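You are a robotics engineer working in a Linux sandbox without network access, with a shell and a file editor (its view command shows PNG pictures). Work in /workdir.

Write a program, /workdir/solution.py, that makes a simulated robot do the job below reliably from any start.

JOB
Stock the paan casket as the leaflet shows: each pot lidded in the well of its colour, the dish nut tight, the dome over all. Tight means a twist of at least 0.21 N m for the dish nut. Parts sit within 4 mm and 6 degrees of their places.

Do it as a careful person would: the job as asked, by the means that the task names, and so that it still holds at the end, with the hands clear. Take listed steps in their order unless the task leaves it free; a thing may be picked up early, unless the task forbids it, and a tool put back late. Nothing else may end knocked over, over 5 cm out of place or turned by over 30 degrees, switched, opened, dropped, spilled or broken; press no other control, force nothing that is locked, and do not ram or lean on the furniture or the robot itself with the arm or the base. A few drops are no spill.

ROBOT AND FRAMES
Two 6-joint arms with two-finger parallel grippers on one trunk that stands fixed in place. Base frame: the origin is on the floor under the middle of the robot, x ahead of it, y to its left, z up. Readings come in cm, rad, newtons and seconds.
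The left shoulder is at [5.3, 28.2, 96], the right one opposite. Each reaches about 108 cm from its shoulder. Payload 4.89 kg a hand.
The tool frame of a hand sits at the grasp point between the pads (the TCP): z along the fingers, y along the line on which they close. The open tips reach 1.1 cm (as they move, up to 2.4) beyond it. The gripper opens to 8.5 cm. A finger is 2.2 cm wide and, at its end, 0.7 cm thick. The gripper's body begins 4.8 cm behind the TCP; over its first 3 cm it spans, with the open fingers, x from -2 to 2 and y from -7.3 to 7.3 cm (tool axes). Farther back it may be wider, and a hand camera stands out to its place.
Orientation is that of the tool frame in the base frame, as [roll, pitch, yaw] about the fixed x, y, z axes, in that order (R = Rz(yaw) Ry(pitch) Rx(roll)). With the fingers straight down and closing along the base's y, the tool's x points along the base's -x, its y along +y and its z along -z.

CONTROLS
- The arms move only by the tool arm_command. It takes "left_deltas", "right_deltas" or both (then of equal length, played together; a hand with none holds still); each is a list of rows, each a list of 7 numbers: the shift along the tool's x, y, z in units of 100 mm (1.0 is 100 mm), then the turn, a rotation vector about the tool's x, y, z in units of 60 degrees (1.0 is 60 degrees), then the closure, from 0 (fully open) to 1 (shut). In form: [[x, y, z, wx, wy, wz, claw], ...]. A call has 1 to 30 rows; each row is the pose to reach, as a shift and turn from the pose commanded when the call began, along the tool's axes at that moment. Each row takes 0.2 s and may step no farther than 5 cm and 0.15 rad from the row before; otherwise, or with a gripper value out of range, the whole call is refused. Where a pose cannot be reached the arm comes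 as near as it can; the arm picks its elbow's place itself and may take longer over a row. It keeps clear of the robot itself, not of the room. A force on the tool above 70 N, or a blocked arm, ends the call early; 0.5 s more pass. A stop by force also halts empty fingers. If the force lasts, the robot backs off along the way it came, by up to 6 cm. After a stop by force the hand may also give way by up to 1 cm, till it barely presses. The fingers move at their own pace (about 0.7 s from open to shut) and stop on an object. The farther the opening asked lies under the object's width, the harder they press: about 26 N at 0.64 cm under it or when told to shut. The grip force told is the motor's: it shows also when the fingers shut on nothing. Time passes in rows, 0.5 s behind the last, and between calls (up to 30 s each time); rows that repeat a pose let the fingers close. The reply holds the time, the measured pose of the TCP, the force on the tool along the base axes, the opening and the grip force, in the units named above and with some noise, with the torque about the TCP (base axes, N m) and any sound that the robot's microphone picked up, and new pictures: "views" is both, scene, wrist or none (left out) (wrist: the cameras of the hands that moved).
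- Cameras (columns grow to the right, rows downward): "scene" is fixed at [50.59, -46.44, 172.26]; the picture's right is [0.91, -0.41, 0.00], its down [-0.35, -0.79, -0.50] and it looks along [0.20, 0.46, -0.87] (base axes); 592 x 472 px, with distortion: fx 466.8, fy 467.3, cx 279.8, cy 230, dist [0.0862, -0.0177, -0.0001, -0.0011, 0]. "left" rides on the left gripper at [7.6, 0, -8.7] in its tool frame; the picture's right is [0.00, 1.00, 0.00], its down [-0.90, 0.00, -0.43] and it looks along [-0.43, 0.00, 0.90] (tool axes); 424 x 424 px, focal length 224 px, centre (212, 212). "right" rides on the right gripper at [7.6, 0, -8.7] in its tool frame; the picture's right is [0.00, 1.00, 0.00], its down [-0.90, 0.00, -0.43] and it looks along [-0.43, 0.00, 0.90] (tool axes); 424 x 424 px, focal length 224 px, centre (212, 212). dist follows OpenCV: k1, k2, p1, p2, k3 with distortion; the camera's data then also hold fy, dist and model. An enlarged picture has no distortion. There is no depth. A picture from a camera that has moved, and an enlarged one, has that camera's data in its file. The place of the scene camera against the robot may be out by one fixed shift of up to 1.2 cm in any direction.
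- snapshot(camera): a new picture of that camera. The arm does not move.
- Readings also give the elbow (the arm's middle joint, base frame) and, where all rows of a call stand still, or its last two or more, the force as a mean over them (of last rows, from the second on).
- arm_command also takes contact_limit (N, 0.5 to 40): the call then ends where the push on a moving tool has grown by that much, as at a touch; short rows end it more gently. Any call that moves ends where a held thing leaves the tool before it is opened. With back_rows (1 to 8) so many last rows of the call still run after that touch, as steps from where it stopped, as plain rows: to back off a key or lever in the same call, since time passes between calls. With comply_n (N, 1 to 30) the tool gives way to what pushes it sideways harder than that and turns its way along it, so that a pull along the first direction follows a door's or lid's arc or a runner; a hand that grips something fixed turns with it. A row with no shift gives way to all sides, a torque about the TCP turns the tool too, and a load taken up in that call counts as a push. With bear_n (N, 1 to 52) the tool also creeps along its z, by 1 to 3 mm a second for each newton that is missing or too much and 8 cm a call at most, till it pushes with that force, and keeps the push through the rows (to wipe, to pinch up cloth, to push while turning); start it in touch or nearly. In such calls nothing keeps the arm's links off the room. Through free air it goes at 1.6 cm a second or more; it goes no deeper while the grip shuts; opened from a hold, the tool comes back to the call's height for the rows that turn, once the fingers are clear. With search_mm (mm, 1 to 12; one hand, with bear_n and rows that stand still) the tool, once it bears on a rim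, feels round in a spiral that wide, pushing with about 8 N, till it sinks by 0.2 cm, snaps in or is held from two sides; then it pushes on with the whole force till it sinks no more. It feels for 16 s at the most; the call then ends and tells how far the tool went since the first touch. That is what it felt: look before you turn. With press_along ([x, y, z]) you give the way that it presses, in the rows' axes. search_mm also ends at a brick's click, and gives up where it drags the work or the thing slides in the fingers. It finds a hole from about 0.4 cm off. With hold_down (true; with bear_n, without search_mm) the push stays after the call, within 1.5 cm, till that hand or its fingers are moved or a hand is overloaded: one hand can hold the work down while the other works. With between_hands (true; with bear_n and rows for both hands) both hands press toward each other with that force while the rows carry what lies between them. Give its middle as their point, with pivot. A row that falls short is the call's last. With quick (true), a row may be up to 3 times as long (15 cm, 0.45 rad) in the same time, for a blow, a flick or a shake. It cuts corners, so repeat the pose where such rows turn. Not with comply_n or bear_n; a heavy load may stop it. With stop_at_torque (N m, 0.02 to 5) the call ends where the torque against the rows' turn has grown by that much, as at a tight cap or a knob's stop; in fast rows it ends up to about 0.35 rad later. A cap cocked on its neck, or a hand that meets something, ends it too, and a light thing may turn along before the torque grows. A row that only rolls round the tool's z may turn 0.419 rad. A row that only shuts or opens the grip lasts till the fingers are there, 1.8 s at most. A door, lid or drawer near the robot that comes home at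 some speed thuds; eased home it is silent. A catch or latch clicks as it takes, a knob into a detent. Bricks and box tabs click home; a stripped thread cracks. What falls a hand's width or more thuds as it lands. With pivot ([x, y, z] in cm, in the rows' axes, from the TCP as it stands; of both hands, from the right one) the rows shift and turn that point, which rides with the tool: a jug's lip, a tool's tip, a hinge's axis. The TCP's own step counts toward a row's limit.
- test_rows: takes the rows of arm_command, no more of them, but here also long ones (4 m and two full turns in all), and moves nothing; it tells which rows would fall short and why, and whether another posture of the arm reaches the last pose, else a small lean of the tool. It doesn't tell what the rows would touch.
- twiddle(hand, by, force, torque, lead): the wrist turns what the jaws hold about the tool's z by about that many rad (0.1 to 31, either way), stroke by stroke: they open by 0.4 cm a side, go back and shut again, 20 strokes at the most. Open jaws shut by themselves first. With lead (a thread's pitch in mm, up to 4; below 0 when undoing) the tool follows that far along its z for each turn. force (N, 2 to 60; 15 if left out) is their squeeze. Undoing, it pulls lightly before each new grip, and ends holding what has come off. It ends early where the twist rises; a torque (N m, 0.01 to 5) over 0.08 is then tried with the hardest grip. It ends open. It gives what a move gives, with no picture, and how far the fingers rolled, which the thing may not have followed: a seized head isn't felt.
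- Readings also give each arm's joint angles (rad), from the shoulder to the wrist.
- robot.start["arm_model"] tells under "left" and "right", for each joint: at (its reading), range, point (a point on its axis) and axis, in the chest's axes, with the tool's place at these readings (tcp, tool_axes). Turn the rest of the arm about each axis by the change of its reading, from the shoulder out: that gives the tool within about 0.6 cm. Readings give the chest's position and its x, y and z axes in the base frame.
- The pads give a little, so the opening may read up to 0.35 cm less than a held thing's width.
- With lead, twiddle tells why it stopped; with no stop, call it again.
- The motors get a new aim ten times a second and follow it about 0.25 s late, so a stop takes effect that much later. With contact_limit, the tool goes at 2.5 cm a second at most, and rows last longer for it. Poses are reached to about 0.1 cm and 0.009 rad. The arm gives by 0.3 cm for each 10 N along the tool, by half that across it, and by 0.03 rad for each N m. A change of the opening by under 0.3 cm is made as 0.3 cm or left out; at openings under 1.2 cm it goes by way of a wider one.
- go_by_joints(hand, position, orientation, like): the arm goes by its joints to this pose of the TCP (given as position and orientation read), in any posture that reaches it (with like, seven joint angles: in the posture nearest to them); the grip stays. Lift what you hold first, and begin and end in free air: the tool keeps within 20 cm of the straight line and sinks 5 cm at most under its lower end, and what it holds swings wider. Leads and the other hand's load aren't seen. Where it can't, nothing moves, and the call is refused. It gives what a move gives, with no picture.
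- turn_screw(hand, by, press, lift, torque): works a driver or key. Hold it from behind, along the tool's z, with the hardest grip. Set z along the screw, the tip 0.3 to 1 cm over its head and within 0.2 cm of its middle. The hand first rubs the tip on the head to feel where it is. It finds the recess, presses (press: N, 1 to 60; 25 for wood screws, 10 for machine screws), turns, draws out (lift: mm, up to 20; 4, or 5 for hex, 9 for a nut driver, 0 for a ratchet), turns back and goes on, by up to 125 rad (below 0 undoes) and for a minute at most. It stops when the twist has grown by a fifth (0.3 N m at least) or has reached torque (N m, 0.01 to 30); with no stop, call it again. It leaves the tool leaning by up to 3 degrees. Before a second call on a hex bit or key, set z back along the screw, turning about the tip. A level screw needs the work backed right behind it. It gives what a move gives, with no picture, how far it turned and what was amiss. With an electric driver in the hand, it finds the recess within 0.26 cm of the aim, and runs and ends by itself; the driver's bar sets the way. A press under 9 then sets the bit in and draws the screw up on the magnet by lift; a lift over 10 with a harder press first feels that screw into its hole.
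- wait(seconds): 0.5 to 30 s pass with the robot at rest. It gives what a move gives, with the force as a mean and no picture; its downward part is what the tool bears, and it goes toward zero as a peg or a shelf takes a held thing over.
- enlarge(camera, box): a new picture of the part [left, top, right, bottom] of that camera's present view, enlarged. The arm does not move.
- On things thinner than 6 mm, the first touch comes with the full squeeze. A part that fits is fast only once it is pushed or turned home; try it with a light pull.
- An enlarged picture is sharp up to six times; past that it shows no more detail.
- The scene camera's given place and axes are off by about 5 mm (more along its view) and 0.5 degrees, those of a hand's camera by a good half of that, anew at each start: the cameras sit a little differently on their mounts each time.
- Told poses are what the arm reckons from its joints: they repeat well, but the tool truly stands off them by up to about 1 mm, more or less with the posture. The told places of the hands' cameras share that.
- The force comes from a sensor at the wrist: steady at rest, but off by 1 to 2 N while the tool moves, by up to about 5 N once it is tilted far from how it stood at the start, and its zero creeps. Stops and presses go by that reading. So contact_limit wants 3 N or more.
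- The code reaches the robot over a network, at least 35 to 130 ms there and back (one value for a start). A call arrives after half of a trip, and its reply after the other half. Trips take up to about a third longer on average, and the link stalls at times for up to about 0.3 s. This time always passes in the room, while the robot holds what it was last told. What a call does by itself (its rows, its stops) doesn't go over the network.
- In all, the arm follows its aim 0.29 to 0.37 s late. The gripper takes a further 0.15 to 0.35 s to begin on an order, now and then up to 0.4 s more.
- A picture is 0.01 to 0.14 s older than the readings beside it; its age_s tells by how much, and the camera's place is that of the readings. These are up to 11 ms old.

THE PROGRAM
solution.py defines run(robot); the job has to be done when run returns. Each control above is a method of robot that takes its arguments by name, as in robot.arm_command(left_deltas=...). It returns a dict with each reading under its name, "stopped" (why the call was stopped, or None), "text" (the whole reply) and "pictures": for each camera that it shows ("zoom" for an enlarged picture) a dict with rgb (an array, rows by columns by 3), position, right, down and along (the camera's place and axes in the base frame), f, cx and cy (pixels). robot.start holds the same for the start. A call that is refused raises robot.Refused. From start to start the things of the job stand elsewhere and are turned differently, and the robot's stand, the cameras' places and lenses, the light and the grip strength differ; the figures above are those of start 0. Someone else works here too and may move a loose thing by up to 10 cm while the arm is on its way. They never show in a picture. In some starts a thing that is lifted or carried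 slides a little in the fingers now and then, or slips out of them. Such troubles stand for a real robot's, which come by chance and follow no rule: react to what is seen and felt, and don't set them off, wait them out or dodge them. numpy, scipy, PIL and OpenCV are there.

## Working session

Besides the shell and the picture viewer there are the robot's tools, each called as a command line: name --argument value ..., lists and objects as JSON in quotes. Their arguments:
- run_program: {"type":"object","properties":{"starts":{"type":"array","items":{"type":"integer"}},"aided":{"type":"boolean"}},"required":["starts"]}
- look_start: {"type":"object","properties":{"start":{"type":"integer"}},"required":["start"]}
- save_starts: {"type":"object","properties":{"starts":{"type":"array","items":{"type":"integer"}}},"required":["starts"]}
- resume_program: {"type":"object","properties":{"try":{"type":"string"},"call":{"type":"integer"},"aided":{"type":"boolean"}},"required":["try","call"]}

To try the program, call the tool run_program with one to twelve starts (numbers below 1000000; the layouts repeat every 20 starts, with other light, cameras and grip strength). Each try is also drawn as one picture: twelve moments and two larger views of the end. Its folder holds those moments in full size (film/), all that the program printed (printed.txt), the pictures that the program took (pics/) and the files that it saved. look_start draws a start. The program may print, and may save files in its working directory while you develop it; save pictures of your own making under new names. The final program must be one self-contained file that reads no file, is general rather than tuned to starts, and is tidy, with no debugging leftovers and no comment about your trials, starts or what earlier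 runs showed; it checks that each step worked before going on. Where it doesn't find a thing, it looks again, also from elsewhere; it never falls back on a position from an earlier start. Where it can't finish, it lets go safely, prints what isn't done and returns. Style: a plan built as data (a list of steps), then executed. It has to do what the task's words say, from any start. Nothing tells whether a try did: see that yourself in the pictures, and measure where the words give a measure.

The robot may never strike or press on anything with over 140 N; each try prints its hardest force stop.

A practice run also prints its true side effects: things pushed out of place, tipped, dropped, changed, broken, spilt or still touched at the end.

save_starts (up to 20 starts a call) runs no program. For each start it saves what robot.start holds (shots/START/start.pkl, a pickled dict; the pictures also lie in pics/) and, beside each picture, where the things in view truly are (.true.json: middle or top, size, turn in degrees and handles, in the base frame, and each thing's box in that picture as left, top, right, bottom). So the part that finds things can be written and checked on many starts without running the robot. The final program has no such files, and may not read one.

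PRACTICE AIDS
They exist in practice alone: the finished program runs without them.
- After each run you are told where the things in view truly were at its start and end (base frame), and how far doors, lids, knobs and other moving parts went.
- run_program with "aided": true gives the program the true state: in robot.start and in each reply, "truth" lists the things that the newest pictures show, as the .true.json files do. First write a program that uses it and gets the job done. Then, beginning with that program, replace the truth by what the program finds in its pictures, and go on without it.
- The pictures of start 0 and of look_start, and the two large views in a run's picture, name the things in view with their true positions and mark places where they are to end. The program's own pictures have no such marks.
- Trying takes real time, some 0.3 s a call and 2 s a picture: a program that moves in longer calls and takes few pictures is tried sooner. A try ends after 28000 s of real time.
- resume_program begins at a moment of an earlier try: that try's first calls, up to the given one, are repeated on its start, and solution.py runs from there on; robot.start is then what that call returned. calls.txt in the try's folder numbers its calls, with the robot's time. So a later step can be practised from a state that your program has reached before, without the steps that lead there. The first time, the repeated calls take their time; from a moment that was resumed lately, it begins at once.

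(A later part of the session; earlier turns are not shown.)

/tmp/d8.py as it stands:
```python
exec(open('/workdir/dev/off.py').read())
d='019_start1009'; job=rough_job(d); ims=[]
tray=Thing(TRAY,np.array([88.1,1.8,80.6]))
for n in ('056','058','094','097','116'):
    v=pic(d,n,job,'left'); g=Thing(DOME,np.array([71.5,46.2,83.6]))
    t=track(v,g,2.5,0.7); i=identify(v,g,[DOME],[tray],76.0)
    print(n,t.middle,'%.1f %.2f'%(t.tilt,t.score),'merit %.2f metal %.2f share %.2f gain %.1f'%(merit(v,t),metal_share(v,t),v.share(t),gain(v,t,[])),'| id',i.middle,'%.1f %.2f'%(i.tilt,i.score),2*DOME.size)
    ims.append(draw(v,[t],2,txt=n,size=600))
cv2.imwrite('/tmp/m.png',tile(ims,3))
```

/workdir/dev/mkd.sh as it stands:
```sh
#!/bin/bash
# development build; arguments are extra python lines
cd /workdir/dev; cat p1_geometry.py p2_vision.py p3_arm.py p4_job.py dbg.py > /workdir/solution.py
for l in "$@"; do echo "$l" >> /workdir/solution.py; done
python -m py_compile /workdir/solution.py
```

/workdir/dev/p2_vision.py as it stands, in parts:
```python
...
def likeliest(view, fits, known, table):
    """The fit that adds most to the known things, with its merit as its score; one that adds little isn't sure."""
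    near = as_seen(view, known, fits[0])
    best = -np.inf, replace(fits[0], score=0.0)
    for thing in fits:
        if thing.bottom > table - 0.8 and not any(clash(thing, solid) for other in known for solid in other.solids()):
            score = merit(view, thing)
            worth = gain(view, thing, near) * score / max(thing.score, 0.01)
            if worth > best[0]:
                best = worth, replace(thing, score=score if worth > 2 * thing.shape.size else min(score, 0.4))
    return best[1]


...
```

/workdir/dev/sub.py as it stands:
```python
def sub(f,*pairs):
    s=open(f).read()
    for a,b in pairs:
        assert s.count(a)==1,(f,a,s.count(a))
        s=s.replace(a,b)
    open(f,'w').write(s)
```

View /tmp/m.png

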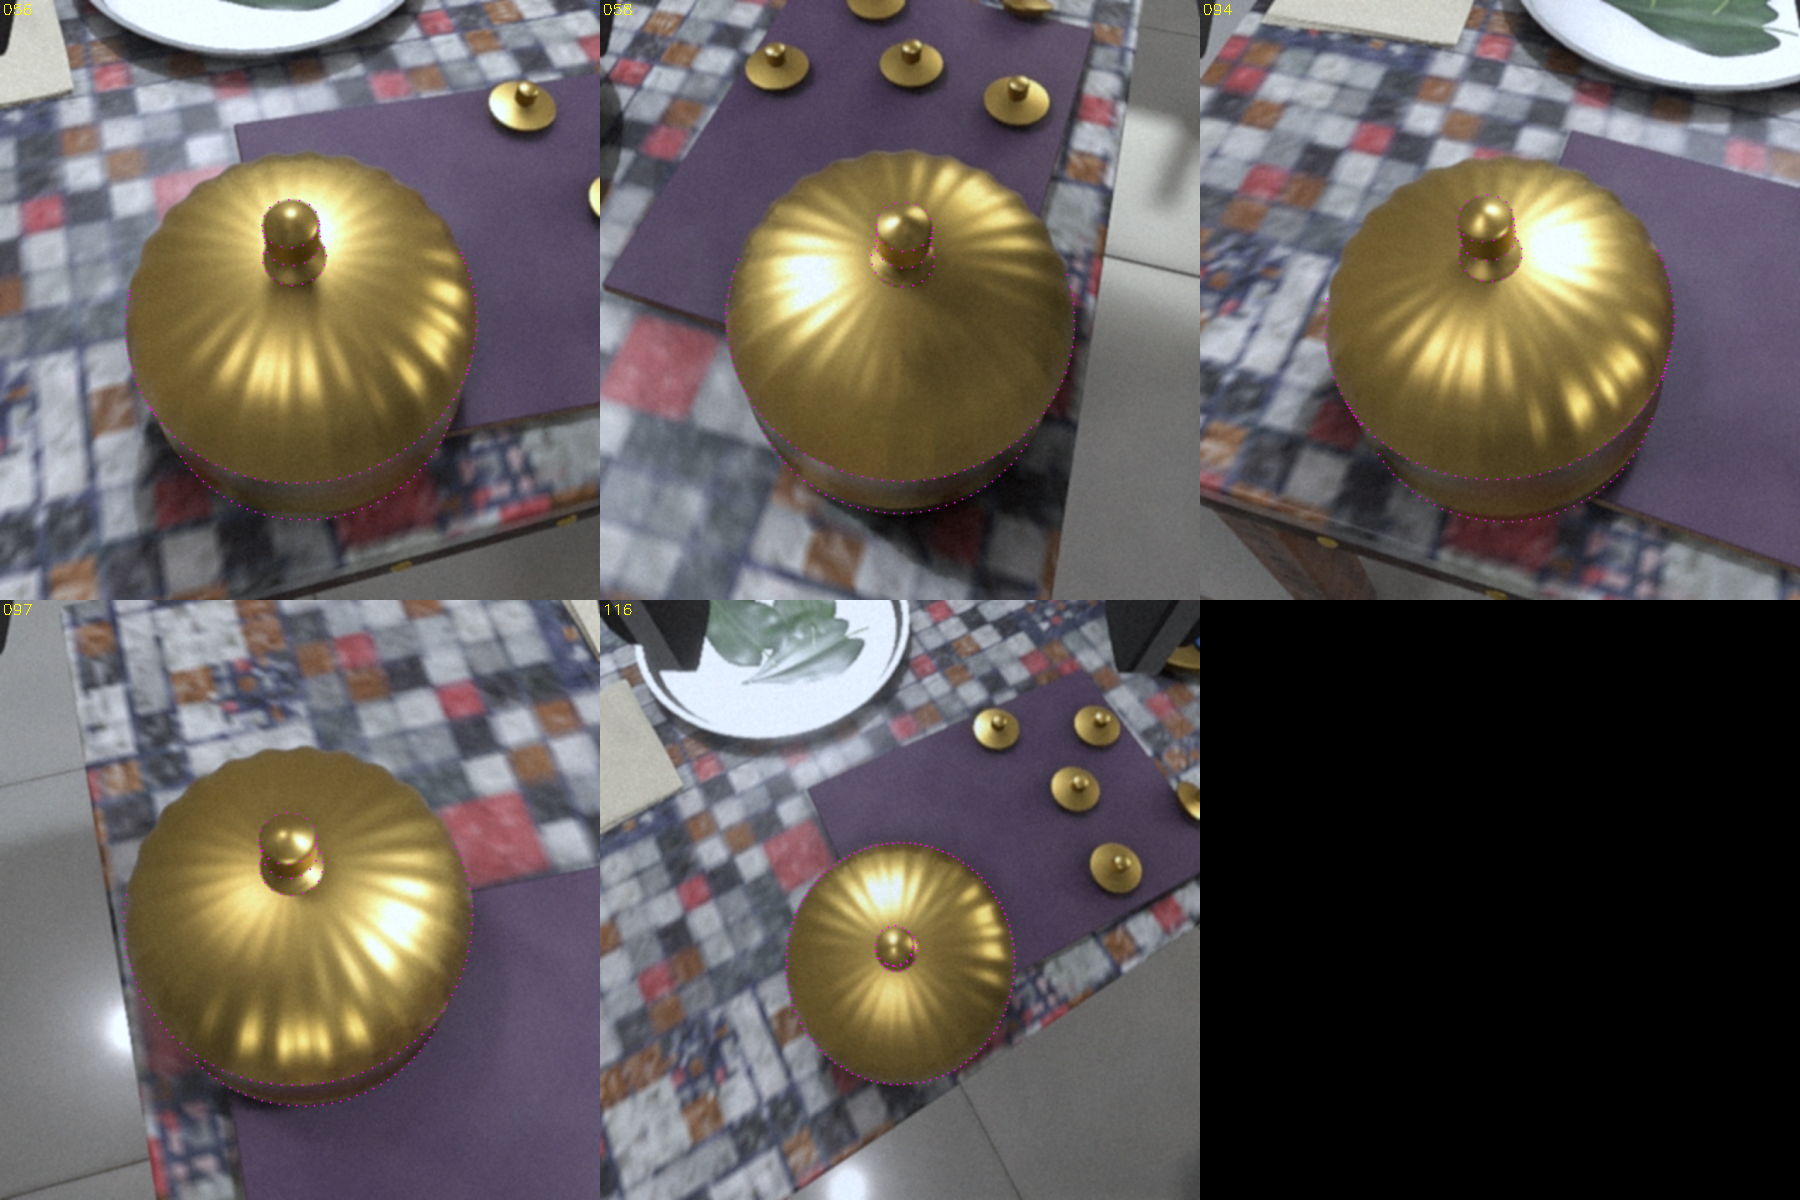

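```bash
cd /workdir/runs; grep "identify <dome.* s0.[34]" 01[0-8]*/log.txt | cut -c1-170; for s in pot lid nut dish; do echo $s; grep -h "identify <$s" 01[2-8]*/log.txt | sed 's/.* t\([0-9]*\) s\(0\.[0-9]*\).*/\2/' | sort | uniq -c | awk '{printf "%s:%s ",$2,$1}'; echo; done; for s in tray dome dish nut lid pot; do echo look $s; grep -h "look \(left\|right\) <$s" 01[2-8]*/log.txt | sed 's/.* t\([0-9]*\) s\(0\.[0-9]*\).*/\2/' | sort | uniq -c | awk '{printf "%s:%s ",$2,$1}'; echo; done
```

```text
012_start7/log.txt: 157.7 #54   identify <dome [89.2  50.13 83.83] t5 s0.40>  | err [-0.    0.03  0.03] tilt 6 
013_start10/log.txt: 106.2 #36   identify <dome [73.88 43.27 83.82] t4 s0.40>  | err [-0.02  0.07  0.22] tilt 5  cpu 0
018_start208/log.txt:1609.0 #651   identify <dome [78.96  0.47 86.27] t29 s0.35>  | err [-1.24 -0.93  0.07] tilt 34  cpu 3
018_start210/log.txt: 102.1 #35   identify <dome [73.85 43.18 83.72] t4 s0.40>  | err [-0.05 -0.02  0.12] tilt 5  cpu 0
018_start215/log.txt:2039.4 #833   identify <dome [76.07 10.21 87.28] t42 s0.40>  | err [-1.23 -3.99  4.68] tilt 142  cpu 2
018_start215/log.txt:2045.0 #835   identify <dome [76.21 10.12 87.47] t40 s0.40>  | err [-1.09 -4.08  4.87] tilt 142  cpu 2
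018_start215/log.txt:2064.7 #841   identify <dome [76.44 10.09 87.43] t40 s0.40>  | err [-0.86 -4.11  4.83] tilt 142  cpu 2
018_start215/log.txt:2070.2 #843   identify <dome [76.04 11.28 86.81] t35 s0.40>  | err [-1.26 -2.92  4.21] tilt 142  cpu 1
018_start215/log.txt:2115.2 #860   identify <dome [78.64 11.92 86.99] t28 s0.33>  | err [ 1.34 -2.28  4.39] tilt 142  cpu 1
018_start215/log.txt:2120.4 #862   identify <dome [76.32 10.06 87.6 ] t41 s0.40>  | err [-0.98 -4.14  5.  ] tilt 142  cpu 2
018_start215/log.txt:2186.2 #886   identify <dome [76.08  9.93 87.93] t41 s0.40>  | err [-1.22 -4.27  5.33] tilt 142  cpu 2
018_start215/log.txt:2191.8 #888   identify <dome [76.38  9.94 87.35] t42 s0.40>  | err [-0.92 -4.26  4.75] tilt 142  cpu 4
pot
0.00:1 0.04:1 0.06:2 0.11:2 0.12:1 0.13:1 0.14:2 0.15:3 0.16:1 0.17:3 0.18:2 0.19:4 0.20:6 0.21:4 0.22:9 0.23:2 0.24:6 0.25:7 0.26:11 0.27:10 0.28:3 0.29:7 0.30:9 0.31:18 0.32:7 0.33:14 0.34:4 0.35:4 0.37:2 0.40:2 0.44:1 0.49:2 0.51:1 0.58:1 0.62:2 0.63:1 0.64:1 0.65:2 0.66:2 0.69:8 0.70:7 0.71:4 0.72:2 0.73:2 0.74:5 0.75:6 0.76:4 0.77:8 0.78:16 0.79:10 0.80:21 0.81:21 0.82:8 0.83:12 0.84:20 0.85:9 0.86:2 
lid
0.00:1 0.07:1 0.08:1 0.09:1 0.10:1 0.15:2 0.16:2 0.18:3 0.19:7 0.20:2 0.21:8 0.22:2 0.23:3 0.24:7 0.25:3 0.26:5 0.27:2 0.28:10 0.29:3 0.30:6 0.31:1 0.32:2 0.33:5 0.34:5 0.35:4 0.36:2 0.37:4 0.38:3 0.39:3 0.40:26 0.43:1 0.54:1 0.57:1 0.58:1 0.60:2 0.61:2 0.62:1 0.63:1 0.64:2 0.66:2 0.67:1 0.68:1 0.69:2 0.71:4 0.72:6 0.73:4 0.74:14 0.75:19 0.76:17 0.77:23 0.78:25 0.79:17 0.80:3 0.81:3 
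nut
0.00:1 0.09:5 0.10:2 0.11:3 0.12:3 0.13:2 0.14:5 0.15:3 0.16:2 0.17:1 0.18:6 0.19:4 0.20:3 0.21:12 0.22:5 0.23:6 0.24:13 0.25:11 0.26:8 0.27:6 0.28:9 0.29:8 0.30:7 0.31:4 0.32:5 0.33:4 0.34:7 0.35:6 0.36:14 0.37:9 0.38:4 0.39:11 0.40:100 0.48:2 0.49:1 0.51:2 0.53:2 0.54:4 0.55:4 0.56:4 0.57:5 0.58:5 0.59:3 0.60:3 0.61:1 0.62:1 0.63:3 0.64:2 0.65:3 0.66:1 0.67:1 0.68:1 0.69:10 0.71:2 0.72:1 0.74:2 0.75:2 0.76:5 0.77:3 0.78:4 0.79:3 0.80:6 
dish
0.72:1 0.73:1 0.76:3 0.77:4 0.78:4 0.79:6 0.80:1 0.81:3 0.82:9 0.83:3 0.84:1 
look tray
0.13:1 0.36:2 0.43:1 0.51:1 0.52:2 0.55:3 0.56:2 0.57:4 0.58:5 0.59:6 0.60:13 0.61:19 0.62:27 0.63:27 0.64:35 0.65:43 0.66:41 0.67:54 0.68:39 0.69:42 0.70:33 0.71:34 0.72:42 0.73:39 0.74:43 0.75:48 0.76:43 0.77:47 0.78:44 0.79:53 0.80:46 0.81:30 0.82:17 0.83:8 0.84:4 
look dome
0.09:1 0.58:1 0.59:1 0.60:1 0.61:1 0.64:3 0.65:3 0.66:3 0.67:3 0.68:2 0.69:3 
look dish
0.72:2 0.75:4 0.76:1 0.77:3 0.78:3 0.79:3 0.80:6 0.81:3 0.82:4 0.83:1 0.84:2 
look nut
0.58:1 0.59:2 0.62:1 0.69:1 0.70:1 0.72:2 0.73:1 0.74:3 0.75:5 0.76:8 0.77:12 0.78:5 0.79:6 0.81:1 0.82:1 
look lid
0.63:1 0.67:3 0.68:2 0.69:1 0.70:4 0.71:7 0.72:6 0.73:10 0.74:15 0.75:16 0.76:15 0.77:25 0.78:21 0.79:15 0.80:3 0.81:2 0.82:1 
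look pot
0.63:1 0.65:1 0.66:1 0.67:2 0.68:3 0.69:8 0.70:6 0.71:6 0.72:7 0.73:12 0.74:8 0.75:19 0.76:12 0.77:16 0.78:6 0.79:18 0.80:11 0.81:13 0.82:15 0.83:11 0.84:10 0.85:9 0.88:1 
```

```bash
cd /workdir/dev; cat > /tmp/e.py <<'E'
from sub import sub
sub('p2_vision.py',
('''                best = worth, replace(thing, score=score if worth > 2 * thing.shape.size else min(score, 0.4))
''','''                best = worth, replace(thing, score=score if worth > min(2 * thing.shape.size, 8) else min(score, 0.4))
'''))
E
PYTHONPATH=. ./py /tmp/e.py; ./py /tmp/d8.py; ./mkd.sh; awk 'length>120' p?_*.py
```

```text
056 [71.4  46.11 83.97] 4.7 0.56 merit 0.56 metal 0.95 share 1.00 gain 16.1 | id [71.4  46.11 83.97] 4.7 0.56 20.9685574134226
058 [71.31 46.32 84.06] 5.1 0.55 merit 0.55 metal 0.94 share 1.00 gain 15.0 | id [71.31 46.32 84.05] 4.9 0.55 20.9685574134226
094 [71.45 46.03 84.09] 4.5 0.55 merit 0.55 metal 0.93 share 1.00 gain 16.8 | id [71.46 46.03 84.08] 4.5 0.55 20.9685574134226
097 [71.69 46.06 84.12] 4.0 0.56 merit 0.56 metal 0.93 share 1.00 gain 15.5 | id [71.69 46.06 84.12] 4.0 0.57 20.9685574134226
116 [71.39 46.16 83.93] 4.0 0.59 merit 0.59 metal 0.87 share 1.00 gain 18.3 | id [71.39 46.16 83.93] 4.1 0.59 20.9685574134226
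```

run_program --starts '[1009,1010,1011,1012,1013,1014,1015,1016,1017,1018,1019]'

```text
start 1009: the program ran to its end; ended at 1241 s after 487 calls; force stops 0; side effects: none; picture: runs/020_start1009/film.png
truly, at the start (base frame, cm): paan casket tray middle [88.1, 1.8, 80.6], turned 17.0 degrees; white pot middle [73.0, -25.0, 78.5], turned -172.0 degrees; pot lid middle [69.2, 26.6, 78.0], turned -93.0 degrees; blue pot middle [79.0, -44.9, 78.5], turned 111.0 degrees; pot lid middle [70.5, 16.2, 77.8], turned 21.0 degrees; red pot middle [87.0, -20.1, 78.5], turned 123.0 degrees; pot lid middle [76.6, 25.2, 78.0], turned -93.0 degrees; green pot middle [78.4, -18.7, 78.5], turned 104.0 degrees; pot lid middle [80.8, 19.5, 78.0], turned -93.0 degrees; yellow pot middle [68.8, -17.2, 78.3], turned -20.0 degrees; pot lid middle [85.2, 28.0, 78.0], turned -48.0 degrees; leaf dish middle [84.2, -30.9, 77.6], turned -82.0 degrees; casket dome middle [71.5, 46.2, 83.6], turned -41.0 degrees; dish nut middle [72.4, -36.9, 77.5], turned 20.0 degrees; pot board middle [79.9, -31.5, 76.4], turned -82.0 degrees; dome board middle [77.0, 31.7, 76.4], turned -93.0 degrees
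truly, at the end (base frame, cm): paan casket tray middle [84.1, 2.0, 80.6], turned 9.0 degrees; white pot middle [83.3, 6.8, 78.2], turned -90.0 degrees; pot lid middle [83.3, 6.8, 80.5], turned -127.0 degrees; blue pot middle [79.3, 2.7, 78.2], turned 130.0 degrees; red pot middle [82.0, -2.4, 78.2], turned -164.0 degrees; pot lid middle [88.4, 4.2, 80.5], turned -108.0 degrees; pot lid middle [79.3, 2.7, 80.5], turned -102.0 degrees; yellow pot middle [88.5, 4.2, 78.2], turned -93.0 degrees; leaf dish middle [84.2, 2.0, 83.2], turned -67.0 degrees; casket dome middle [84.1, 2.0, 83.5], turned -86.0 degrees; dish nut middle [84.1, 2.0, 84.7], turned 24.0 degrees
put a lid on each pot: the lid doesn't show in the fingers
done at 1241.1 s, calls 487 cpu 141

start 1010: the program ran to its end; ended at 1086 s after 430 calls; force stops 0; side effects: none; picture: runs/020_start1010/film.png
truly, at the start (base frame, cm): paan casket tray middle [77.8, 0.7, 80.6], turned 12.0 degrees; white pot middle [75.7, -22.1, 78.5], turned -180.0 degrees; pot lid middle [58.5, 39.7, 78.0], turned 11.0 degrees; blue pot middle [60.6, -43.2, 78.5], turned -88.0 degrees; pot lid middle [65.5, 15.2, 78.0], turned -95.0 degrees; red pot middle [55.1, -14.9, 77.7], turned -113.0 degrees; pot lid middle [68.2, 28.5, 78.0], turned -149.0 degrees; green pot middle [73.9, -15.2, 78.1], turned 36.0 degrees; pot lid middle [74.4, 18.5, 78.0], turned -15.0 degrees; yellow pot middle [62.4, -19.9, 78.5], turned -41.0 degrees; pot lid middle [54.9, 31.4, 77.7], turned -99.0 degrees; leaf dish middle [70.5, -34.8, 77.6], turned 98.0 degrees; casket dome middle [73.9, 43.2, 83.6], turned -82.0 degrees; dish nut middle [73.6, -45.4, 77.5], turned 78.0 degrees; dome board middle [67.0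, 30.0, 76.4], turned -90.0 degrees; pot board middle [67.8, -31.9, 76.4], turned -88.0 degrees
truly, at the end (base frame, cm): paan casket tray middle [77.7, 0.7, 80.6], turned 12.0 degrees; white pot middle [76.7, 5.5, 78.2], turned 97.0 degrees; pot lid middle [76.7, 5.4, 80.5], turned -34.0 degrees; blue pot middle [72.9, 1.2, 78.2], turned -116.0 degrees; pot lid middle [72.8, 1.2, 80.5], turned -104.0 degrees; pot lid middle [82.0, 3.2, 80.5], turned -21.0 degrees; yellow pot middle [82.0, 3.2, 78.2], turned -35.0 degrees; leaf dish middle [77.7, 0.7, 83.2], turned 140.0 degrees; casket dome middle [77.7, 0.7, 83.5], turned -111.0 degrees; dish nut middle [77.7, 0.7, 84.7], turned 102.0 degrees; pot board middle [67.8, -31.9, 76.4], turned -88.0 degrees; dome board middle [67.0, 30.0, 76.4], turned -90.0 degrees
put each pot into the well of its colour: the fingers met something on their way
done at 1086.0 s, calls 430 cpu 119

start 1011: the program ran to its end; ended at 1296 s after 501 calls; force stops 0; side effects: none; picture: runs/020_start1011/film.png
truly, at the start (base frame, cm): paan casket tray middle [75.2, -9.9, 80.6], turned -98.0 degrees; white pot middle [56.1, -36.0, 78.2], turned 170.0 degrees; pot lid middle [59.6, 14.9, 78.0], turned -92.0 degrees; blue pot middle [55.7, -28.8, 78.2], turned 127.0 degrees; pot lid middle [56.9, 4.6, 77.8], turned -169.0 degrees; red pot middle [64.0, -24.2, 78.2], turned 123.0 degrees; pot lid middle [67.1, 13.7, 78.0], turned -92.0 degrees; green pot middle [71.1, -26.5, 78.5], turned -61.0 degrees; pot lid middle [65.5, 5.6, 78.0], turned -62.0 degrees; yellow pot middle [70.6, -56.1, 78.3], turned 87.0 degrees; pot lid middle [77.6, 8.1, 78.0], turned -146.0 degrees; leaf dish middle [62.6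, -45.5, 77.6], turned -178.0 degrees; casket dome middle [69.6, 34.6, 83.8], turned -108.0 degrees; dish nut middle [76.5, -51.5, 77.5], turned -171.0 degrees; pot board middle [68.2, -40.4, 76.4], turned -89.0 degrees; dome board middle [67.3, 20.2, 76.4], turned -92.0 degrees
truly, at the end (base frame, cm): paan casket tray middle [74.8, -10.0, 80.6], turned -101.0 degrees; pot lid middle [71.5, -6.4, 80.5], turned -110.0 degrees; blue pot middle [77.1, -5.7, 78.2], turned 151.0 degrees; red pot middle [71.4, -6.4, 78.2], turned -13.0 degrees; pot lid middle [77.1, -5.7, 80.5], turned -152.0 degrees; green pot middle [70.3, -12.1, 78.2], turned -24.0 degrees; pot lid middle [70.3, -12.1, 80.5], turned -64.0 degrees; leaf dish middle [74.9, -10.0, 83.2], turned -145.0 degrees; casket dome middle [74.7, -9.9, 83.5], turned -145.0 degrees; dish nut middle [74.8, -10.0, 84.7], turned -158.0 degrees; pot board middle [68.2, -40.4, 76.4], turned -89.0 degrees
put each pot into the well of its colour: the lift was stopped (stopped in row 13 (right hand): the held thing left the tool; the commanded pose is now the measured one)
put a lid on each pot: the lift was stopped (stopped in row 13 (left hand): the held thing left the tool; the commanded pose is now the measured one)
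done at 1296.2 s, calls 501 cpu 189

start 1012: the program ran to its end; ended at 1072 s after 408 calls; force stops 0; side effects: none; picture: runs/020_start1012/film.png
truly, at the start (base frame, cm): paan casket tray middle [78.9, -1.2, 80.6], turned 175.0 degrees; white pot middle [73.5, -46.8, 78.5], turned -118.0 degrees; pot lid middle [55.2, 17.4, 77.8], turned 140.0 degrees; blue pot middle [57.4, -50.3, 78.5], turned 47.0 degrees; pot lid middle [64.7, 9.2, 77.8], turned 171.0 degrees; red pot middle [62.2, -22.7, 78.5], turned -23.0 degrees; pot lid middle [65.8, 16.1, 78.0], turned 170.0 degrees; green pot middle [76.3, -22.1, 78.5], turned -96.0 degrees; pot lid middle [55.3, 10.6, 77.8], turned -8.0 degrees; yellow pot middle [54.5, -35.7, 78.2], turned 106.0 degrees; pot lid middle [74.5, 19.5, 78.0], turned -90.0 degrees; leaf dish middle [70.8, -35.3, 77.6], turned -88.0 degrees; casket dome middle [60.3, 33.6, 83.8], turned -177.0 degrees; dish nut middle [70.3, -19.6, 77.1], turned 56.0 degrees; dome board middle [67.0, 25.0, 76.4], turned -90.0 degrees; pot board middle [66.5, -35.4, 76.4], turned -88.0 degrees
truly, at the end (base frame, cm): paan casket tray middle [78.8, -1.2, 80.6], turned 172.0 degrees; pot lid middle [74.0, -2.0, 80.5], turned 123.0 degrees; red pot middle [82.3, 2.4, 78.2], turned 31.0 degrees; pot lid middle [76.5, 3.2, 80.5], turned 164.0 degrees; green pot middle [76.5, 3.2, 78.2], turned -148.0 degrees; yellow pot middle [73.9, -2.0, 78.2], turned 114.0 degrees; pot lid middle [82.3, 2.3, 80.5], turned -81.0 degrees; leaf dish middle [78.8, -1.2, 83.2], turned -50.0 degrees; casket dome middle [78.7, -1.2, 83.5], turned 156.0 degrees; dish nut middle [78.8, -1.2, 84.7], turned -20.0 degrees; pot board middle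 [66.5, -35.4, 76.4], turned -88.0 degrees; dome board middle [67.0, 25.0, 76.4], turned -90.0 degrees
done at 1071.9 s, calls 408 cpu 145

start 1013: the program ran to its end; ended at 1108 s after 433 calls; force stops 0; side effects: none; picture: runs/020_start1013/film.png
truly, at the start (base frame, cm): paan casket tray middle [75.3, 5.2, 80.6], turned -97.0 degrees; white pot middle [63.1, -36.5, 78.5], turned -80.0 degrees; pot lid middle [69.7, 22.5, 78.0], turned -173.0 degrees; blue pot middle [55.1, -39.5, 78.2], turned -29.0 degrees; pot lid middle [76.6, 21.0, 77.8], turned 110.0 degrees; red pot middle [63.0, -13.4, 78.5], turned 148.0 degrees; pot lid middle [55.3, 32.4, 77.7], turned -168.0 degrees; green pot middle [69.6, -12.2, 78.5], turned -106.0 degrees; pot lid middle [56.4, 22.0, 78.0], turned -74.0 degrees; yellow pot middle [60.8, -30.3, 78.5], turned -155.0 degrees; pot lid middle [73.2, 31.5, 78.0], turned -84.0 degrees; leaf dish middle [71.0, -23.4, 77.6], turned -89.0 degrees; casket dome middle [65.3, 50.1, 83.8], turned -156.0 degrees; dish nut middle [78.5, -35.0, 77.2], turned 108.0 degrees; pot board middle [66.7, -23.5, 76.4], turned -89.0 degrees; dome board middle [67.2, 36.7, 76.4], turned -90.0 degrees
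truly, at the end (base frame, cm): paan casket tray middle [75.4, 5.1, 80.6], turned -101.0 degrees; pot lid middle [77.8, 9.3, 80.5], turned -151.0 degrees; blue pot middle [77.7, 9.4, 78.2], turned -17.0 degrees; red pot middle [72.0, 8.7, 78.2], turned 71.0 degrees; pot lid middle [70.9, 3.0, 80.5], turned 170.0 degrees; green pot middle [70.9, 3.0, 78.2], turned -95.0 degrees; pot lid middle [72.0, 8.7, 80.5], turned -83.0 degrees; leaf dish middle [75.4, 5.1, 83.2], turned -58.0 degrees; casket dome middle [75.4, 5.1, 83.5], turned 165.0 degrees; dish nut middle [75.4, 5.1, 84.7], turned 122.0 degrees; dome board middle [67.2, 36.7, 76.4], turned -90.0 degrees; pot board middle [66.7, -23.5, 76.4], turned -89.0 degrees
done at 1108.4 s, calls 433 cpu 129

start 1014: the program ran to its end; ended at 1106 s after 430 calls; force stops 0; side effects: none; picture: runs/020_start1014/film.png
truly, at the start (base frame, cm): paan casket tray middle [73.6, -5.6, 80.6], turned -160.0 degrees; white pot middle [65.8, -29.3, 78.5], turned -117.0 degrees; pot lid middle [65.7, 19.5, 78.0], turned 87.0 degrees; blue pot middle [71.6, -44.7, 78.5], turned -112.0 degrees; pot lid middle [68.1, 12.5, 78.0], turned 82.0 degrees; red pot middle [62.3, -23.0, 78.3], turned -73.0 degrees; pot lid middle [72.0, 23.0, 78.0], turned -137.0 degrees; green pot middle [78.5, -23.3, 78.5], turned 64.0 degrees; pot lid middle [79.4, 13.9, 78.0], turned -163.0 degrees; yellow pot middle [62.3, -36.7, 78.2], turned 139.0 degrees; pot lid middle [80.2, 23.2, 78.0], turned -82.0 degrees; leaf dish middle [83.2, -36.0, 77.6], turned 162.0 degrees; casket dome middle [65.3, 38.7, 83.8], turned -114.0 degrees; dish nut middle [77.6, -49.5, 77.1], turned -12.0 degrees; pot board middle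 [74.4, -34.0, 76.4], turned -89.0 degrees; dome board middle [72.0, 27.7, 76.4], turned -82.0 degrees
truly, at the end (base frame, cm): paan casket tray middle [73.5, -5.7, 80.6], turned -173.0 degrees; pot lid middle [75.8, -1.3, 80.5], turned 24.0 degrees; pot lid middle [70.0, -2.1, 80.5], turned 66.0 degrees; red pot middle [75.8, -1.3, 78.2], turned -11.0 degrees; green pot middle [70.0, -2.2, 78.2], turned 29.0 degrees; yellow pot middle [69.1, -7.9, 78.2], turned 166.0 degrees; pot lid middle [69.1, -8.0, 80.5], turned -97.0 degrees; leaf dish middle [73.5, -5.7, 83.2], turned 158.0 degrees; casket dome middle [73.5, -5.7, 83.5], turned -149.0 degrees; dish nut middle [73.5, -5.7, 84.7], turned 65.0 degrees; pot board middle [74.4, -34.0, 76.4], turned -89.0 degrees
put a lid on each pot: the fingers didn't close on a part 1.34 cm wide
done at 1105.6 s, calls 430 cpu 132

start 1015: the program ran to its end; ended at 1328 s after 466 calls; force stops 0; side effects: casket nut on the floor; picture: runs/020_start1015/film.png
truly, at the start (base frame, cm): paan casket tray middle [76.8, -9.0, 80.6], turned -147.0 degrees; white pot middle [72.2, -26.8, 78.5], turned -126.0 degrees; pot lid middle [64.5, 14.5, 78.0], turned -90.0 degrees; blue pot middle [68.1, -50.9, 78.5], turned 36.0 degrees; pot lid middle [82.2, 9.8, 78.0], turned -86.0 degrees; red pot middle [64.8, -29.5, 78.5], turned -122.0 degrees; pot lid middle [71.5, 16.8, 78.0], turned -51.0 degrees; green pot middle [79.6, -27.1, 78.5], turned 57.0 degrees; pot lid middle [76.5, 8.0, 78.0], turned -90.0 degrees; yellow pot middle [64.4, -40.4, 78.5], turned 6.0 degrees; pot lid middle [84.2, 18.8, 77.7], turned -26.0 degrees; leaf dish middle [81.6, -42.9, 77.5], turned 85.0 degrees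; casket dome middle [74.1, 30.9, 83.8], turned -2.0 degrees; dish nut middle [61.8, -48.8, 77.5], turned 157.0 degrees; pot board middle [70.2, -41.3, 76.4], turned -89.0 degrees; dome board middle [72.0, 20.0, 76.4], turned -90.0 degrees
truly, at the end (base frame, cm): paan casket tray middle [76.8, -9.0, 80.6], turned -147.0 degrees; white pot middle [79.5, -13.1, 78.2], turned -4.0 degrees; pot lid middle [77.0, -4.1, 80.5], turned -125.0 degrees; blue pot middle [81.6, -7.7, 78.2], turned 72.0 degrees; pot lid middle [81.6, -7.7, 80.5], turned -88.0 degrees; red pot middle [77.0, -4.0, 78.2], turned -34.0 degrees; pot lid middle [73.7, -12.8, 80.5], turned -79.0 degrees; green pot middle [72.2, -7.2, 78.2], turned 21.0 degrees; pot lid middle [72.2, -7.3, 80.5], turned -95.0 degrees; yellow pot middle [73.7, -12.8, 78.2], turned 54.0 degrees; pot lid middle [79.4, -13.1, 80.5], turned -52.0 degrees; leaf dish middle [76.7, -9.0, 83.2], turned 112.0 degrees; casket dome middle [74.1, 30.9, 83.8], turned -2.0 degrees; leaflet middle [105.7, -8.0, 89.3], turned -89.0 degrees; pot board middle [70.2, -41.3, 76.4], turned -89.0 degrees; steel cup of fennel seeds middle [103.0, -40.0, 78.0], turned -90.0 degrees
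put the leaf dish onto the post: the right arm fell short of its goal (stopped in row 10 (right hand): the held thing left the tool; the commanded pose is now the measured one)
screw the nut on tight: the right arm fell short of its goal (stopped in row 15 (right hand): the held thing left the tool; the commanded pose is now the measured one)
k()
    ~~~~~~~~~~~~~~~^^
  File "solution.py", line 1983, in _ts
    return _stock(self)
  File "solution.py", line 1373, in take_stock
    raise Missing("not found: " + ", ".join(shape.name for shape in self.lacking()))
          ~~~~~~~^^^^^^^^^^^^^^^^^^^^^^^^^^^^^^^^^^^^^^^^^^^^^^^^^^^^^^^^^^^^^^^^^^^
  File "solution.py", line 1987, in _ti
    if text.startswith('not found'): raise RuntimeError(text)
                                     ^^^^^^^^^^^^^^^^^^^^^^^^
RuntimeError: not found: nut

start 1016: the program ran to its end; ended at 1016 s after 406 calls; force stops 0; side effects: none; picture: runs/020_start1016/film.png
truly, at the start (base frame, cm): paan casket tray middle [70.8, 2.5, 80.6], turned -91.0 degrees; white pot middle [58.2, -26.6, 78.5], turned -17.0 degrees; pot lid middle [55.5, 17.6, 77.7], turned 1.0 degrees; blue pot middle [51.5, -41.9, 78.5], turned 129.0 degrees; pot lid middle [72.2, 19.5, 78.0], turned -110.0 degrees; red pot middle [51.3, -19.6, 78.5], turned -97.0 degrees; pot lid middle [74.0, 33.8, 77.7], turned 97.0 degrees; green pot middle [63.3, -15.4, 78.5], turned 42.0 degrees; pot lid middle [58.7, 29.0, 78.0], turned -49.0 degrees; yellow pot middle [54.5, -33.7, 78.5], turned -90.0 degrees; pot lid middle [69.3, 27.9, 78.0], turned -91.0 degrees; leaf dish middle [72.9, -32.0, 77.6], turned -1.0 degrees; casket dome middle [57.9, 44.8, 83.8], turned -168.0 degrees; dish nut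 middle [64.7, -45.9, 76.8], turned -157.0 degrees; dome board middle [61.9, 33.6, 76.4], turned -91.0 degrees; pot board middle [62.0, -30.0, 76.4], turned -90.0 degrees
truly, at the end (base frame, cm): paan casket tray middle [70.7, 2.5, 80.6], turned -101.0 degrees; blue pot middle [73.0, 6.9, 78.2], turned -137.0 degrees; red pot middle [67.2, 6.1, 78.2], turned -154.0 degrees; pot lid middle [66.2, 0.3, 80.5], turned 64.0 degrees; green pot middle [66.2, 0.3, 78.2], turned 41.0 degrees; pot lid middle [67.2, 6.1, 80.5], turned -81.0 degrees; pot lid middle [72.9, 6.8, 80.5], turned -74.0 degrees; leaf dish middle [70.6, 2.5, 83.2], turned 1.0 degrees; casket dome middle [70.6, 2.5, 83.5], turned 153.0 degrees; dish nut middle [70.7, 2.5, 84.7], turned -62.0 degrees; dome board middle [61.9, 33.6, 76.4], turned -91.0 degrees; pot board middle [61.6, -29.9, 76.4], turned -91.0 degrees
done at 1015.8 s, calls 406 cpu 106

start 1017: the program ran to its end; ended at 1049 s after 424 calls; force stops 0; side effects: none; picture: runs/020_start1017/film.png
truly, at the start (base frame, cm): paan casket tray middle [75.9, 9.0, 80.6], turned -44.0 degrees; white pot middle [80.2, -33.9, 78.5], turned -49.0 degrees; pot lid middle [60.2, 28.4, 77.7], turned 107.0 degrees; blue pot middle [62.3, -28.0, 78.5], turned 180.0 degrees; pot lid middle [67.6, 28.8, 78.0], turned -90.0 degrees; red pot middle [71.0, -33.6, 78.5], turned 110.0 degrees; pot lid middle [73.8, 33.6, 78.0], turned -8.0 degrees; green pot middle [71.9, -11.0, 78.5], turned -94.0 degrees; pot lid middle [75.8, 26.9, 78.0], turned -97.0 degrees; yellow pot middle [59.8, -9.6, 78.2], turned -121.0 degrees; pot lid middle [82.2, 28.4, 78.0], turned 28.0 degrees; leaf dish middle [83.0, -19.6,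 77.5], turned 170.0 degrees; casket dome middle [71.3, 54.8, 83.8], turned -49.0 degrees; dish nut middle [65.4, -16.3, 77.5], turned 103.0 degrees; dome board middle [72.2, 40.8, 76.4], turned -90.0 degrees; pot board middle [71.4, -22.1, 76.4], turned -94.0 degrees
truly, at the end (base frame, cm): paan casket tray middle [75.9, 9.1, 80.6], turned -48.0 degrees; white pot middle [79.5, 12.3, 78.2], turned -18.0 degrees; blue pot middle [73.9, 13.6, 78.2], turned -85.0 degrees; pot lid middle [73.9, 13.7, 80.5], turned -116.0 degrees; red pot middle [71.0, 8.6, 78.2], turned 135.0 degrees; pot lid middle [79.5, 12.3, 80.5], turned -16.0 degrees; pot lid middle [71.0, 8.7, 80.5], turned -120.0 degrees; leaf dish middle [75.8, 9.0, 83.2], turned -162.0 degrees; casket dome middle [75.8, 9.1, 83.5], turned -88.0 degrees; dish nut middle [75.9, 9.1, 84.7], turned 102.0 degrees; dome board middle [72.2, 40.8, 76.4], turned -90.0 degrees
put a lid on each pot: the fingers didn't close on a part 1.34 cm wide
done at 1048.6 s, calls 424 cpu 120

start 1018: the program ran to its end; ended at 1124 s after 437 calls; force stops 0; side effects: none; picture: runs/020_start1018/film.png
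truly, at the start (base frame, cm): paan casket tray middle [87.1, 3.0, 80.6], turned 176.0 degrees; white pot middle [72.7, -18.4, 78.5], turned 121.0 degrees; pot lid middle [68.9, 29.4, 78.0], turned -96.0 degrees; blue pot middle [67.7, -38.1, 78.5], turned 179.0 degrees; pot lid middle [67.0, 21.7, 78.0], turned -167.0 degrees; red pot middle [65.6, -15.9, 78.2], turned -97.0 degrees; pot lid middle [80.1, 30.1, 78.0], turned 70.0 degrees; green pot middle [84.4, -16.1, 78.5], turned -16.0 degrees; pot lid middle [80.1, 21.7, 78.0], turned -96.0 degrees; yellow pot middle [87.2, -41.5, 78.3], turned 164.0 degrees; pot lid middle [86.8, 24.8, 78.0], turned 128.0 degrees; leaf dish middle [83.7, -29.3, 77.6], turned -177.0 degrees; casket dome middle [77.9, 44.3, 83.8], turned -27.0 degrees; dish nut middle [79.6, -44.2, 77.5], turned -173.0 degrees; dome board middle [76.9, 34.1, 76.4], turned -96.0 degrees; pot board middle [76.5, -29.2, 76.4], turned -95.0 degrees
truly, at the end (base frame, cm): paan casket tray middle [83.2, 3.0, 80.6], turned 160.0 degrees; pot lid middle [81.8, 7.7, 80.5], turned -125.0 degrees; pot lid middle [78.3, 3.1, 80.5], turned 168.0 degrees; red pot middle [87.3, 5.8, 78.2], turned 122.0 degrees; green pot middle [81.9, 7.7, 78.2], turned -84.0 degrees; pot lid middle [87.3, 5.7, 80.5], turned -102.0 degrees; yellow pot middle [78.3, 3.1, 78.2], turned 169.0 degrees; leaf dish middle [83.2, 2.9, 83.2], turned -154.0 degrees; casket dome middle [83.2, 3.0, 83.5], turned -58.0 degrees; dish nut middle [83.2, 3.0, 84.7], turned -159.0 degrees
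done at 1124.0 s, calls 437 cpu 118

start 1019: the program ran to its end; ended at 1054 s after 420 calls; force stops 0; side effects: none; picture: runs/020_start1019/film.png
truly, at the start (base frame, cm): paan casket tray middle [66.0, -4.9, 80.6], turned -75.0 degrees; white pot middle [69.2, -19.1, 78.3], turned -99.0 degrees; pot lid middle [53.6, 31.8, 78.0], turned -31.0 degrees; blue pot middle [59.7, -48.4, 78.5], turned 94.0 degrees; pot lid middle [73.0, 14.0, 77.8], turned -6.0 degrees; red pot middle [55.9, -20.1, 78.5], turned 0.0 degrees; pot lid middle [51.0, 17.4, 77.8], turned 117.0 degrees; green pot middle [54.7, -38.8, 78.5], turned -82.0 degrees; pot lid middle [62.6, 20.2, 78.0], turned 28.0 degrees; yellow pot middle [55.9, -31.7, 78.5], turned -24.0 degrees; pot lid middle [70.3, 22.1, 78.0], turned 67.0 degrees; leaf dish middle [74.0, -40.5, 77.5], turned -77.0 degrees; casket dome middle [68.1, 39.3, 83.8], turned -83.0 degrees; dish nut middle [65.7, -50.9, 76.8], turned -106.0 degrees; dome board middle [62.5, 29.6, 76.4], turned -89.0 degrees; pot board middle [62.0, -35.0, 76.4], turned -90.0 degrees
truly, at the end (base frame, cm): paan casket tray middle [65.9, -4.8, 80.6], turned -80.0 degrees; pot lid middle [66.7, 0.0, 80.5], turned -87.0 degrees; blue pot middle [66.6, 0.1, 78.2], turned -178.0 degrees; red pot middle [61.5, -2.7, 78.2], turned -35.0 degrees; pot lid middle [62.4, -8.3, 80.5], turned 61.0 degrees; green pot middle [62.4, -8.3, 78.2], turned -39.0 degrees; pot lid middle [61.5, -2.6, 80.5], turned -4.0 degrees; leaf dish middle [65.9, -4.9, 83.2], turned -64.0 degrees; casket dome middle [65.8, -4.9, 83.5], turned -121.0 degrees; dish nut middle [65.9, -4.8, 84.7], turned -19.0 degrees; pot board middle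 [62.3, -35.0, 76.4], turned -89.0 degrees; dome board middle [62.5, 29.6, 76.4], turned -89.0 degrees
put the leaf dish onto the post: the fingers didn't close on a part 2.16 cm wide
done at 1054.3 s, calls 420 cpu 113
```

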